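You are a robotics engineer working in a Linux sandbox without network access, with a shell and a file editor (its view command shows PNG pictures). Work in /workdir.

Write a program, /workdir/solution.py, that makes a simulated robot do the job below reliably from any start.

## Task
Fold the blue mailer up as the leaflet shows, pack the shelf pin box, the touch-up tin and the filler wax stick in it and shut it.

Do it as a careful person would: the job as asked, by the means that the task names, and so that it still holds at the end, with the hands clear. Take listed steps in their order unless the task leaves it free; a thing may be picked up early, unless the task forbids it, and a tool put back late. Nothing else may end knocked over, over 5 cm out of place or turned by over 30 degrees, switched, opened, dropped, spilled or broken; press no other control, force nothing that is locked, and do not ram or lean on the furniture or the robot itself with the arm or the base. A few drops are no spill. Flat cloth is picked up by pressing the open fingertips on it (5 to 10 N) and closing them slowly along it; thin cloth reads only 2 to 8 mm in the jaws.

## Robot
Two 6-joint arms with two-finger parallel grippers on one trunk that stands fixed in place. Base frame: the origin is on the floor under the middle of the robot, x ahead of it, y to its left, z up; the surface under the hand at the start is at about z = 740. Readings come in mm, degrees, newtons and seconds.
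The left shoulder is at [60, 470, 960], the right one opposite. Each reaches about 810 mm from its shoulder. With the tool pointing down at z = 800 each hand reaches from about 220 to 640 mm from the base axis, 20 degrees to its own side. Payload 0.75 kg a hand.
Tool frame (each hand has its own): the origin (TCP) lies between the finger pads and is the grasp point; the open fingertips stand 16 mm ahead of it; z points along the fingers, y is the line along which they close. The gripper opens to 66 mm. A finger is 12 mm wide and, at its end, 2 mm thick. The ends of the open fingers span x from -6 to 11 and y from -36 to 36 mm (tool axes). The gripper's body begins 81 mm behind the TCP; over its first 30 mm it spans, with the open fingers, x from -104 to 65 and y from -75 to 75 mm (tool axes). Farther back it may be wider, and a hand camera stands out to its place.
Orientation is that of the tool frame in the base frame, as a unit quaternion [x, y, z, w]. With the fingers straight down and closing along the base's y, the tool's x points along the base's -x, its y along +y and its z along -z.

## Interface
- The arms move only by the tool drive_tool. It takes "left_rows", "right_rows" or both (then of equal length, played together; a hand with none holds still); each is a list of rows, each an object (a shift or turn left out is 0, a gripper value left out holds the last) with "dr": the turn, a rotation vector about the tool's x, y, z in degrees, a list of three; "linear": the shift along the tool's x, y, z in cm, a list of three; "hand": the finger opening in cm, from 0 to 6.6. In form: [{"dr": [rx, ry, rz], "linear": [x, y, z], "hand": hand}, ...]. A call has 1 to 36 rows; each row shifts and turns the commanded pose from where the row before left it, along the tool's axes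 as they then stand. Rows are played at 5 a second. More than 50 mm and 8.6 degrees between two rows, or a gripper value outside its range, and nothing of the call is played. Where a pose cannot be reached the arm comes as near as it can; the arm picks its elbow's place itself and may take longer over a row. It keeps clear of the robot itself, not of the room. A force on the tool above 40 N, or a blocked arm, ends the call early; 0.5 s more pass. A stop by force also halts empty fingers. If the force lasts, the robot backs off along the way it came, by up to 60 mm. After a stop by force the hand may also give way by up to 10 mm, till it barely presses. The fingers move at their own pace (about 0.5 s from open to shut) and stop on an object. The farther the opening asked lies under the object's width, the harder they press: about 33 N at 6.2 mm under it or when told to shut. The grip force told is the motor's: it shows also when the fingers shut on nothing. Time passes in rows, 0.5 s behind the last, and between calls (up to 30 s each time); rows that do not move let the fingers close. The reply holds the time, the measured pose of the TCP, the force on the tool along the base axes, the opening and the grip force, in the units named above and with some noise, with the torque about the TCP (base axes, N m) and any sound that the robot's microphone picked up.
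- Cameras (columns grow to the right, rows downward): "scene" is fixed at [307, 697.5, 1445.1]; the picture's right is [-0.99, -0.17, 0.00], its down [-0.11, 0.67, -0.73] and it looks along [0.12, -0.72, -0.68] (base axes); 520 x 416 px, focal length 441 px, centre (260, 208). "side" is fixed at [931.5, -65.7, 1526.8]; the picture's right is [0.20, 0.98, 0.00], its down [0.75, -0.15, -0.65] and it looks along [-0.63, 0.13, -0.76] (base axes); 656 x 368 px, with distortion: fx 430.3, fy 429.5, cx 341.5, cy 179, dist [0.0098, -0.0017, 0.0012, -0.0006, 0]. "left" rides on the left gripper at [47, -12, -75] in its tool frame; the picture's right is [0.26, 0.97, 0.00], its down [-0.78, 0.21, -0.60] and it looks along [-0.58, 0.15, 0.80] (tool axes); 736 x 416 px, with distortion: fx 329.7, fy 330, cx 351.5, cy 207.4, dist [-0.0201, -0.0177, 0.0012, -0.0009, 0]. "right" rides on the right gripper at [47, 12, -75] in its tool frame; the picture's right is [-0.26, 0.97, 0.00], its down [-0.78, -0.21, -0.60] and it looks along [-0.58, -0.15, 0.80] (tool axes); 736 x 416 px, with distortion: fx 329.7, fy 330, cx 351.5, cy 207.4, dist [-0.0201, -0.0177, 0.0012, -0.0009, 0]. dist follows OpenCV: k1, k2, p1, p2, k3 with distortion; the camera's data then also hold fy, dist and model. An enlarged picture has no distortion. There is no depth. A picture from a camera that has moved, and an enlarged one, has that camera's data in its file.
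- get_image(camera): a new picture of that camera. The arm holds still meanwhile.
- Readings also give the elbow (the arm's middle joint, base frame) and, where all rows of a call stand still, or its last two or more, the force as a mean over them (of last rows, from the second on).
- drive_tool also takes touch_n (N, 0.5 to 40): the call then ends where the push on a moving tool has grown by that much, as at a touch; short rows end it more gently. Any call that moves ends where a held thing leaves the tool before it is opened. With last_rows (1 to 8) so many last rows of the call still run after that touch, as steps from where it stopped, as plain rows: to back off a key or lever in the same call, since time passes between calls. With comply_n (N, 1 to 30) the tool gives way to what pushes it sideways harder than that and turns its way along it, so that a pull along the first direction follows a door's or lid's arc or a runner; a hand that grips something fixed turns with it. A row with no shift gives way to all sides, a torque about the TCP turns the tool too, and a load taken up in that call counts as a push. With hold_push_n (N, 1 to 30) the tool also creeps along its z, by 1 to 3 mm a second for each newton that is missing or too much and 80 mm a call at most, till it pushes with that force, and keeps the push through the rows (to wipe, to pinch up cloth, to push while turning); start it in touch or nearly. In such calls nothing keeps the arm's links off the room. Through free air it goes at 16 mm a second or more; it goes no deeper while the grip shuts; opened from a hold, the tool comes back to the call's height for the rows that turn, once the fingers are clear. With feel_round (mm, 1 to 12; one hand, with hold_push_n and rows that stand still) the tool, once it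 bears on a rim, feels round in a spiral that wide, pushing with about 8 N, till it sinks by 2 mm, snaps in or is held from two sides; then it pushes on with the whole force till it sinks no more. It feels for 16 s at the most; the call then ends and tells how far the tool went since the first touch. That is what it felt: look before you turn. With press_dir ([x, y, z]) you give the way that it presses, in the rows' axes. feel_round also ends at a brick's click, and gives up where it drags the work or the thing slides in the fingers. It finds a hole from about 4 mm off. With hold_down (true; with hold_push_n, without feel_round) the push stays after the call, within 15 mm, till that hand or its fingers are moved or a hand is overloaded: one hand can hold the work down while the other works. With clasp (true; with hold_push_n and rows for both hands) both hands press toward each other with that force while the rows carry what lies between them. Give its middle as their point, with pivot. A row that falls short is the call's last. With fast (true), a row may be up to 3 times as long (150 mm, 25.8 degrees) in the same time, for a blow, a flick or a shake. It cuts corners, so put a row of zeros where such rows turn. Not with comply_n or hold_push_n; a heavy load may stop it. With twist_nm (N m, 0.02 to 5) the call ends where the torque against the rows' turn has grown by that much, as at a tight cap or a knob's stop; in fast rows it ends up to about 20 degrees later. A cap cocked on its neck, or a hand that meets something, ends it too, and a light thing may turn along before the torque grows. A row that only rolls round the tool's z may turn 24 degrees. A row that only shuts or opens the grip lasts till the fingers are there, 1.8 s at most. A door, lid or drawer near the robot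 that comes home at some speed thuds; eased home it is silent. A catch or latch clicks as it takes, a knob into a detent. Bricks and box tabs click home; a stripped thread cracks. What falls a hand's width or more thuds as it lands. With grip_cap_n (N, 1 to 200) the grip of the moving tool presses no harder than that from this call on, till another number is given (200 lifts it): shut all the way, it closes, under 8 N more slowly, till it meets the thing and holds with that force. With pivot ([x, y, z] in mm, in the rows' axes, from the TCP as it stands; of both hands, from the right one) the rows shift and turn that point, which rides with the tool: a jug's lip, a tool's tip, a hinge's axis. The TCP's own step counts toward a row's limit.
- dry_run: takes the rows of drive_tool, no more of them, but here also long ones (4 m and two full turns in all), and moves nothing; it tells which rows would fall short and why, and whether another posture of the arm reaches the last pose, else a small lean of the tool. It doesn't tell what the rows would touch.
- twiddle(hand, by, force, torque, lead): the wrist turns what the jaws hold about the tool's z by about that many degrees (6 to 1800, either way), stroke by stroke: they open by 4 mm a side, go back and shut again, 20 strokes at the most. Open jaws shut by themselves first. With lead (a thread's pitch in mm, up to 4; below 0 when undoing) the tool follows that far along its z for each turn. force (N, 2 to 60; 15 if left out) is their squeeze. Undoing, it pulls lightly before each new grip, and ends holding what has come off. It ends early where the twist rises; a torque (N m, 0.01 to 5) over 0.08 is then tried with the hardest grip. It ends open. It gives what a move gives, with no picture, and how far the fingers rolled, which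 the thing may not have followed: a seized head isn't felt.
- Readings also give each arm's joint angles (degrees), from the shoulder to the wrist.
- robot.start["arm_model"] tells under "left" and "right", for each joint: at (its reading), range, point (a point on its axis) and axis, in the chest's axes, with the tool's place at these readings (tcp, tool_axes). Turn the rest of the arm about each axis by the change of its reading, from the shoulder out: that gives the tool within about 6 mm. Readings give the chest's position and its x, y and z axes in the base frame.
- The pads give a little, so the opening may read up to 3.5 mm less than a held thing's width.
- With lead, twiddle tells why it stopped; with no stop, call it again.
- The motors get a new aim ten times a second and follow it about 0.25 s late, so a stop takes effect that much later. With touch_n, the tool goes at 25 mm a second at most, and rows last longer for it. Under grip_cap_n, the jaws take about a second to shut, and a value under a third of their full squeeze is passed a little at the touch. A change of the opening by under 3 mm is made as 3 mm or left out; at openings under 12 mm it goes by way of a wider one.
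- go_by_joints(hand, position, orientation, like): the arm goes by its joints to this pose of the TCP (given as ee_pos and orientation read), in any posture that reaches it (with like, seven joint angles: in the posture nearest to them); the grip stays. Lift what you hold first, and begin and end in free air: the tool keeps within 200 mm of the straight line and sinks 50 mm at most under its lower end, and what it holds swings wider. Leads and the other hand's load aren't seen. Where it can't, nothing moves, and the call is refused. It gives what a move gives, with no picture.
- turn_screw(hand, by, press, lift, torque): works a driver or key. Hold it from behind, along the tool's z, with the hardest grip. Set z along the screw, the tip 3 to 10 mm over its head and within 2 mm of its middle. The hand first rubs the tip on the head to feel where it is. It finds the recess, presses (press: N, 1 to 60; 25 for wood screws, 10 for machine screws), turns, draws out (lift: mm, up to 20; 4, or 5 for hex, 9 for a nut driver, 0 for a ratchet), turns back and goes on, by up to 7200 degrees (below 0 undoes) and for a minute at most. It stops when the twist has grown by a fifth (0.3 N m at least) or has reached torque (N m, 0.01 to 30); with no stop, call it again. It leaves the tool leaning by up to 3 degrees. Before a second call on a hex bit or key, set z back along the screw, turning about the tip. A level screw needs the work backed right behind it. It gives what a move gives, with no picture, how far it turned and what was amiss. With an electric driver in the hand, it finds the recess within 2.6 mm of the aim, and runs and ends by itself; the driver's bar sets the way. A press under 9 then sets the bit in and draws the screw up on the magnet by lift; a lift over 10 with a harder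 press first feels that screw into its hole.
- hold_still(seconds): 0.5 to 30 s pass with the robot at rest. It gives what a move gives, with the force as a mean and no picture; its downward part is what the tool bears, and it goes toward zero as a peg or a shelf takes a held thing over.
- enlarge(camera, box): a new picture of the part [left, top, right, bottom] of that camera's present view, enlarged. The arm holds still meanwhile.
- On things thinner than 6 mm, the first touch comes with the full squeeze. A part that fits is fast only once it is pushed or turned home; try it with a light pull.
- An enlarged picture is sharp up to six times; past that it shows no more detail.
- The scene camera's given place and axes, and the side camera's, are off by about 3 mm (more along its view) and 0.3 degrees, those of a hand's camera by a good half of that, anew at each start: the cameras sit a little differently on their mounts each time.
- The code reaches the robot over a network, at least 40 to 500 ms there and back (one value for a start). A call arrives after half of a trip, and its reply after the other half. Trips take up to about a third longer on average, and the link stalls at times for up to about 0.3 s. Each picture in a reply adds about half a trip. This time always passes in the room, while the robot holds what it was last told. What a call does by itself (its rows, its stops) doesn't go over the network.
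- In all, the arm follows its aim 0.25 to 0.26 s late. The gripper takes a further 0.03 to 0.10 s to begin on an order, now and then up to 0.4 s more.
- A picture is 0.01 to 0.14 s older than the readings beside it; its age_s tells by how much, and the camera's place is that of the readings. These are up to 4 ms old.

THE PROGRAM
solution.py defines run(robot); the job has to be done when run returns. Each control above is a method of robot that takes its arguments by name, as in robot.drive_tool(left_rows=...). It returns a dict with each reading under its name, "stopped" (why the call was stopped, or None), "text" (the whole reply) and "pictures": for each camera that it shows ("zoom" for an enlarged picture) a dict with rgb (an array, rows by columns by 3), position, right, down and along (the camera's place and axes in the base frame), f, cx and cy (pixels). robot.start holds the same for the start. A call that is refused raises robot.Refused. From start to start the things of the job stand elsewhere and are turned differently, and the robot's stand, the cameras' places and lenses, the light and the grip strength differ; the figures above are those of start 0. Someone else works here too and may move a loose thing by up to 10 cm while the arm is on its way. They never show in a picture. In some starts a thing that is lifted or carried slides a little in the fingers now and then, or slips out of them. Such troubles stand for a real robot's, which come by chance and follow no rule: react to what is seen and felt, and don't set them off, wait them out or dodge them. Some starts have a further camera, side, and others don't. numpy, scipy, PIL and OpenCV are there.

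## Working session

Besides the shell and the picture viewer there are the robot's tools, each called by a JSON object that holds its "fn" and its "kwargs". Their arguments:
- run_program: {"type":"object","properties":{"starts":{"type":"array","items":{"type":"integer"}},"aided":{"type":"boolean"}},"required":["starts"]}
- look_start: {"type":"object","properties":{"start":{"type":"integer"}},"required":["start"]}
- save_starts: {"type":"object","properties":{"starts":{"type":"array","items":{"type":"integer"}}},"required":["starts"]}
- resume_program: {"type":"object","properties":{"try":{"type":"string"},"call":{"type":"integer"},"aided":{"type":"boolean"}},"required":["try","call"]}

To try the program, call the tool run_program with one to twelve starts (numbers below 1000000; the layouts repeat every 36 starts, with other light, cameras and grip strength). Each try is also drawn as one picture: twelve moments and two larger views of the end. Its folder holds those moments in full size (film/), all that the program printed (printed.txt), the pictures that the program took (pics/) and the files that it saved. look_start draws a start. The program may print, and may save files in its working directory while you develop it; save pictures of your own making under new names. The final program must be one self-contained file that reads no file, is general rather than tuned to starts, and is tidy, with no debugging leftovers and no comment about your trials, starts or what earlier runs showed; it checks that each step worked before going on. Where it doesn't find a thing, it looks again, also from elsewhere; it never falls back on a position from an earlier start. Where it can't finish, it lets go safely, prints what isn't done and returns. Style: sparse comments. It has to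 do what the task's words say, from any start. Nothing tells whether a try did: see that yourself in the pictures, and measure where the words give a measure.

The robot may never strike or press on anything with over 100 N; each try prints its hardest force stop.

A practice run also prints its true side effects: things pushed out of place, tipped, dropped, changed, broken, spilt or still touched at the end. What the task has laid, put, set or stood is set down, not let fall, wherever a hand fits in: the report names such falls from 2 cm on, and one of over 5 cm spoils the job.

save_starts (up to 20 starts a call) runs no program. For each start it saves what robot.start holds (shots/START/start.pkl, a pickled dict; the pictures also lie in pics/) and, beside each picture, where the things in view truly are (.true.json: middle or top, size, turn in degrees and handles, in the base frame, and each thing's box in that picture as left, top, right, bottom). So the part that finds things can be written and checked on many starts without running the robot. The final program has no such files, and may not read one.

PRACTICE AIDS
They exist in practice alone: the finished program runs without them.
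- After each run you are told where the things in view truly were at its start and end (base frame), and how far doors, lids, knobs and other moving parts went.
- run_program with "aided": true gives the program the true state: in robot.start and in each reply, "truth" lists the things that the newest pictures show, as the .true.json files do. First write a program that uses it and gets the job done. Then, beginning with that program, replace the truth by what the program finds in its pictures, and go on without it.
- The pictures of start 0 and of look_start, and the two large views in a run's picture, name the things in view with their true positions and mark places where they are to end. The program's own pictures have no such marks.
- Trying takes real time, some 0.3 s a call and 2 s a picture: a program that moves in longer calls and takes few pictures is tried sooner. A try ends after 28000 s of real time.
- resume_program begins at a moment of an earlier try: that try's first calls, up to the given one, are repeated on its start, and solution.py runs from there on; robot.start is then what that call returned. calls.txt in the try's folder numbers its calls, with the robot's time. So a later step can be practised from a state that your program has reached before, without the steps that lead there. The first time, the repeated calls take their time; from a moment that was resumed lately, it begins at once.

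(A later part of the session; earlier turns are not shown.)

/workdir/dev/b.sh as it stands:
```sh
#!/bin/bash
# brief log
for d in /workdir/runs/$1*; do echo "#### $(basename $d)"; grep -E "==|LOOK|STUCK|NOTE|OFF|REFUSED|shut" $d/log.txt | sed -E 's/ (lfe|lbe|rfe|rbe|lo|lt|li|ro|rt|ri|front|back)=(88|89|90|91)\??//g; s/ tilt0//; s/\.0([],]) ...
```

{"fn": "resume_program", "kwargs": {"try": "067_start40", "call": 269, "aided": true}}

```text
start 40: the program ran to its end; ended at 1326 s after 253 calls; force stops 0; side effects: none; picture: runs/068_start40/film.png
truly, at the start (base frame, mm): blue mailer middle [379.0, 103.0, 741.0], turned -68.0 degrees; shelf pin box middle [404.0, 366.0, 749.0], turned -74.0 degrees; blue mailer inside top [383.0, 105.0, 743.0], turned -68.0 degrees; touch-up tin middle [622.0, 330.0, 749.0], turned -76.0 degrees; filler wax stick middle [465.0, -165.0, 748.0], turned -4.0 degrees; blue mailer left inner wall middle [308.0, 280.0, 741.0], turned to 0.0 degrees (shut 90.0, open 0.0); blue mailer left wall top middle [320.0, 249.0, 741.0], turned to 0.0 degrees (shut 90.0, open 0.0); blue mailer right front ear middle [344.0, -33.0, 741.0], turned to -0.0 degrees (shut 90.0, open 0.0); blue mailer left back ear middle [414.0, 240.0, 741.0], turned to 0.0 degrees (shut 90.0, open 0.0); blue mailer left outer wall middle [333.0, 218.0, 741.0], turned to -0.0 degrees (shut 90.0, open 0.0); blue mailer front wall middle [301.0, 72.0, 741.0], turned to 0.0 degrees (shut 90.0, open 0.0); blue mailer left lid wing middle [496.0, 262.0, 741.0], turned to 0.0 degrees (shut 90.0, open 0.0); blue mailer right outer wall middle [425.0, -12.0, 741.0], turned to -0.0 degrees (shut 90.0, open 0.0); blue mailer right wall top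 middle [438.0, -43.0, 741.0], turned to 0.0 degrees (shut 90.0, open 0.0); blue mailer left front ear middle [259.0, 178.0, 741.0], turned to -0.0 degrees (shut 90.0, open 0.0); blue mailer right inner wall middle [450.0, -74.0, 741.0], turned to 0.0 degrees (shut 90.0, open 0.0)
truly, at the end (base frame, mm): blue mailer middle [344.0, 13.0, 741.0], turned -88.0 degrees; shelf pin box middle [346.0, 51.0, 752.0], turned -179.0 degrees; blue mailer inside top [348.0, 13.0, 743.0], turned -88.0 degrees; touch-up tin middle [346.0, -36.0, 752.0], turned -151.0 degrees; filler wax stick middle [350.0, 9.0, 751.0], turned 2.0 degrees; blue mailer left wall top middle [341.0, 103.0, 802.0], turned to 91.6 degrees (shut 90.0, open 0.0); blue mailer right wall top middle [347.0, -77.0, 802.0], turned to 92.9 degrees (shut 90.0, open 0.0); blue mailer left front ear middle [310.0, 102.0, 771.0], turned to 89.5 degrees (shut 90.0, open 0.0); blue mailer left outer wall middle [341.0, 107.0, 772.0], turned to 89.6 degrees (shut 90.0, open 0.0); blue mailer left lid wing middle [342.0, 94.0, 778.0], turned to 91.8 degrees (shut 90.0, open 0.0); blue mailer right front ear middle [317.0, -78.0, 771.0], turned to 89.8 degrees (shut 90.0, open 0.0); blue mailer left inner wall middle [341.0, 100.0, 772.0], turned to 87.7 degrees (shut 90.0, open 0.0); blue mailer right outer wall middle [347.0, -80.0, 772.0], turned to 89.6 degrees (shut 90.0, open 0.0); blue mailer right lid wing middle [348.0, -69.0, 778.0], turned to 89.0 degrees (shut 90.0, open 0.0); blue mailer right inner wall middle [347.0, -73.0, 772.0], turned to 86.4 degrees (shut 90.0, open 0.0); blue mailer left back ear middle [370.0, 104.0, 770.0], turned to 89.5 degrees (shut 90.0, open 0.0)
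truly, parts that move: blue mailer left inner wall turns from 90 (shut) to 0 (open) degrees: 0 at the start, 0 to 107.9 on the way, 87.7 at the end; blue mailer left wall top turns from 90 (shut) to 0 (open) degrees: 0 at the start, -1.5 to 99.3 on the way, 91.6 at the end; blue mailer right front ear turns from 90 (shut) to 0 (open) degrees: -0 at the start, -60.4 to 163 on the way, 89.8 at the end; blue mailer left back ear turns from 90 (shut) to 0 (open) degrees: 0 at the start, -69.7 to 154.9 on the way, 89.5 at the end; blue mailer left outer wall turns from 90 (shut) to 0 (open) degrees: -0 at the start, -0 to 90.5 on the way, 89.6 at the end; blue mailer front wall turns from 90 (shut) to 0 (open) degrees: 0 at the start, 0 to 155.5 on the way, 89.2 at the end; blue mailer left lid wing turns from 90 (shut) to 0 (open) degrees: 0 at the start, 0 to 153.9 on the way, 91.8 at the end; blue mailer right outer wall turns from 90 (shut) to 0 (open) degrees: -0 at the start, -0 to 90.4 on the way, 89.6 at the end
```

```bash
cd /workdir; sed -n '1,/bending the tuck/p' runs/068*/log.txt | sed -E 's/ (lfe|lbe|rfe|rbe|lw|lid)=[-0-9]+//g' | cut -c1-150 | head -70; dev/b.sh 068 | tail -n 9
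```

```text
269 == locking the left side wall
276 miss -1.2 [  0.2 219.5  -1.2] [-6.2 14.5  7.1]
277 scoop [  1.2 193.8  55.3] [-0.3  4.7 -3.5] T 362,3,0 front=92 lo=5 lt=15 li=35
283 LOOK v1 [365.2  -0.3  -0.5] 0.88 lo=-2 lt=14 li=1 err [ 3.2 -3.3 -0.5] !ri:-0
287 roll (80, 16, 4, 42, 44) 0.0 [-4.7  6.1  2.3] T 363,2,-1 front=92 lo=75 lt=8 li=29
288 roll (78, 16, 4, 13, 44, 124) 25.7 [-2.7  2.9 -1.2] T 363,2,-1 front=92 lo=80 lt=4 li=21
289 roll (90, 16, 4, 13, 42, np.int64(108)) 25.6 [-4.9  6.9  2.7] T 363,2,-1 front=92 lt=6 li=21
290 roll (91, 54, 8, 13, 38, 104) 33.3 [-6.   6.9  5.8] T 363,2,-1 front=92 lt=40 li=33
291 roll (91, 92, 8, 13, 30, 102) 34.0 [-4.7  4.3  5.1] T 363,2,-1 lt=85 li=33
292 set T 363,2,-1 lt=87 li=30
293 roll (90, 66, 10, 42, 24, 102) 59.8 [-4.8  5.6  0.9] T 363,2,-1 lo=85 lt=63 li=21
294 roll (90, 90, 20, 42, 16, 98) 53.6 [-3.9  7.6  2.6] T 363,2,-1 lt=80 li=26
295 roll (90, 92, 28, 42, 12, 97) 48.6 [-4.7  6.6  1.8] T 363,3,-1 lt=88 li=28
296 roll (90, 92, 43, 45, 9, 97) 42.8 [-4.4  6.4  4.4] T 363,3,-1 lt=98 li=31
297 roll (90, 92, 58, 50, 6, 97) 35.6 [-4.6  9.3  5.1] T 363,3,-1 lt=99 li=46
298 NOTE drive_tool stopped in row 2 (left hand): the held thing left the tool; the commanded pose is now the measured one {}
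301 roll (90, 90, 72, 54, 4, 96) 26.6 [ 8.3 -5.4  9. ] T 363,2,-1 lt=99 li=60
302 squeeze 8.6 [ 4.7 -2.5 -2.5] 0 T 361,3,0 back=87 lt=72 li=108
303 light 9.2 [ 7.  -7.3 -3.1] 0 T 361,3,0 back=87 lt=72 li=108
306 NOTE drive_tool None {'heard': 'click, click'}
306 drag 9.2 [-3.6 92.7 12.2] [ 1.4 -2.5 18.6] 2 T 358,5,2 back=88 lt=81 li=99
307 light 9.7 [-3.9  1.1 -0.8] 2 T 358,6,2 back=88 lt=81 li=99
312 rim [-0.7 87.3 62.3] [ 3.3 -5.9 30.8] 2 T 358,6,2 lt=93 li=88
318 LOOK v2 [361.    3.    2.4] 0.83 front=91 back=88 lo=89 lt=92 li=44 err [ 3.  -3.   0.4] !li:88 !ri:-0
318 == locking the right side wall
325 miss -1.6 [  -1.9 -219.1    0.8] [-1.8 -9.4  6.6]
326 scoop [  -1.8 -198.8   53.2] [ 0.8 -3.9 -4. ] T 358,6,2 li=88 ro=5 rt=29 ri=16
332 LOOK v3 [360.9   3.5   2.3] 0.86 ro=-2 rt=18 ri=-0 err [ 2.9 -2.5  0.3] 
336 roll (80, 16, 4, 42, 44) 0.0 [-4.  -5.1  1.9] T 358,7,3 li=88 ro=75 rt=24 ri=10
337 roll (78, 16, 4, 13, 44, 124) 26.6 [-3.4 -3.1 -0.4] T 358,7,3 li=88 ro=77 rt=18 ri=6
338 roll (90, 16, 4, 13, 42, np.int64(108)) 26.6 [-4.1 -4.5  2.3] T 358,7,3 li=88 rt=18 ri=6
339 roll (91, 54, 8, 13, 38, 104) 35.8 [-3.4 -5.2  6.2] T 358,7,3 li=88 rt=56 ri=12
340 roll (91, 92, 8, 13, 30, 102) 33.7 [-4.3 -5.2  9.1] T 358,7,3 li=88 rt=99 ri=18
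341 set T 358,7,3 li=88 rt=99 ri=18
342 roll (90, 66, 10, 42, 24, 102) 59.8 [-4.2 -5.8  1.7] T 358,7,3 li=88 ro=86 rt=74 ri=8
343 roll (90, 90, 20, 42, 16, 98) 53.5 [-4.6 -5.3  3.9] T 358,7,3 li=88 ro=87 rt=94 ri=17
344 roll (90, 92, 28, 42, 12, 97) 48.4 [-3.6 -6.5  3.4] T 358,7,3 li=88 ro=88 rt=94 ri=25
345 roll (90, 92, 43, 45, 9, 97) 42.7 [-4.4 -5.4  3.9] T 358,7,3 li=88 rt=98 ri=33
346 roll (90, 92, 58, 50, 6, 97) 38.2 [-2.1 -4.8  3.8] T 358,7,3 li=88 rt=98 ri=48
347 roll (90, 90, 72, 54, 4, 96) 25.9 [-3.8 -6.9  7.9] T 358,7,3 li=88 rt=98 ri=62
348 squeeze 18.5 [3.7 6.7 0.3] 0 T 357,7,2 li=88 rt=81 ri=87
350 squeeze 8.5 [ 1.7  5.6 -3.1] 0 T 358,7,2 li=88 rt=73 ri=108
351 light 9.0 [ 1.8  7.  -6.8] 0 T 358,7,2 li=88 rt=73 ri=108
354 NOTE drive_tool None {'heard': 'click, click'}
354 drag 9.0 [ -6.1 -91.3  11.2] [-1.3  5.1 19.2] 2 T 355,5,1 li=88 rt=80 ri=100
355 light 9.4 [-7.3 -3.9  0.5] 2 T 355,5,1 li=88 rt=81 ri=100
360 rim [  0.1 -86.8  64.7] [ 2.   3.8 28.2] 2 T 355,6,1 li=88
366 LOOK v4 [357.7   2.8   1.1] 0.71 front=90 back=90 ro=90 rt=98 ri=89 err [ 2.7 -3.2  0.1] !rfe:90 !rt:90
366 == bending the tuck
269 == locking the left side wall|283 LOOK v1 [365.2 -0.3 -0.5] 0.88 lo=-2 lt=14 li=1 !ri:-0|298  stopped in row 2 (left hand): the held thing left the tool; the commanded pose is now the measured one {}|318 LOOK v2 [361. 3. 2.4] 0.83 lt=92 li=44 !li:88 !ri:-0
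318 == locking the right side wall|332 LOOK v3 [360.9 3.5 2.3] 0.86 ro=-2 rt=18 ri=-0 |366 LOOK v4 [357.7 2.8 1.1] 0.71 rt=98 !rfe:90 !rt:90
366 == bending the tuck|384 LOOK v5 [356.9 3.7 1.1] 0.75 lid=-53 tuck=60 
384 == bending the right wing|398 LOOK v6 [356.8 4.6 1.1] 0.81 lid=-54 rw=60 |410 LOOK v7 [356.5 4.3 1.3] 0.77 lid=-58 rw=87 
410 == bending the left wing|424 LOOK v8 [357. 3.4 1.3] 0.84 lid=-59 lw=56 |436 LOOK v9 [356.7 4.3 1.2] 0.78 lid=-60 lw=91 
436 == packing the shelf pin box|455 LOOK v13 [356.9 4.3 1.2] 0.78 
457 == packing the touch-up tin|476 LOOK v18 [356.6 4.2 1.2] 0.78 
478 == packing the filler wax stick|498 LOOK v23 [356.7 4.2 1.2] 0.78 
500 == shutting the lid|515 shut [-24.3 21.9 59.7] [ 0.2 0.6 13.5] T 344,13,2|522 LOOK v25 [347.1 10.4 2. ] 0.71 lid=92 tuck=84 lw=73 rw=72 !lw:92 !rw:89 !ri:86|
```

```bash
cd /workdir; ls; wc -l dev/*.py; cat dev/whole.sh; cat solution.py
```

```text
dev
pics
runs
shots
solution.py
start0
    29 dev/cal1.py
    32 dev/cal2.py
    19 dev/cal3.py
    16 dev/cal4.py
   313 dev/core.py
    77 dev/dv.py
     8 dev/ed.py
    33 dev/exp_w2.py
    58 dev/fake.py
    25 dev/fitcam.py
    12 dev/fr.py
    34 dev/geo.py
    11 dev/iv.py
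  1026 dev/job.py
    10 dev/lay.py
    92 dev/lib.py
    41 dev/off.py
    17 dev/ov.py
   440 dev/rig.py
     9 dev/sheet.py
    74 dev/things.py
    20 dev/u.py
  2396 total
#!/bin/bash
cat > /workdir/solution.py <<F
import sys; sys.path.insert(0,'/workdir/dev')
from dv import *
from job import *
def run(robot):
    Job(Spy(robot)).run()
F
import sys; sys.path.insert(0,'/workdir/dev')
from dv import *
from job import *
def run(robot):
    spy=Spy(robot); j=spy.load('/workdir/runs/067_start40/s269.st',Job)
    
    j.run()
```

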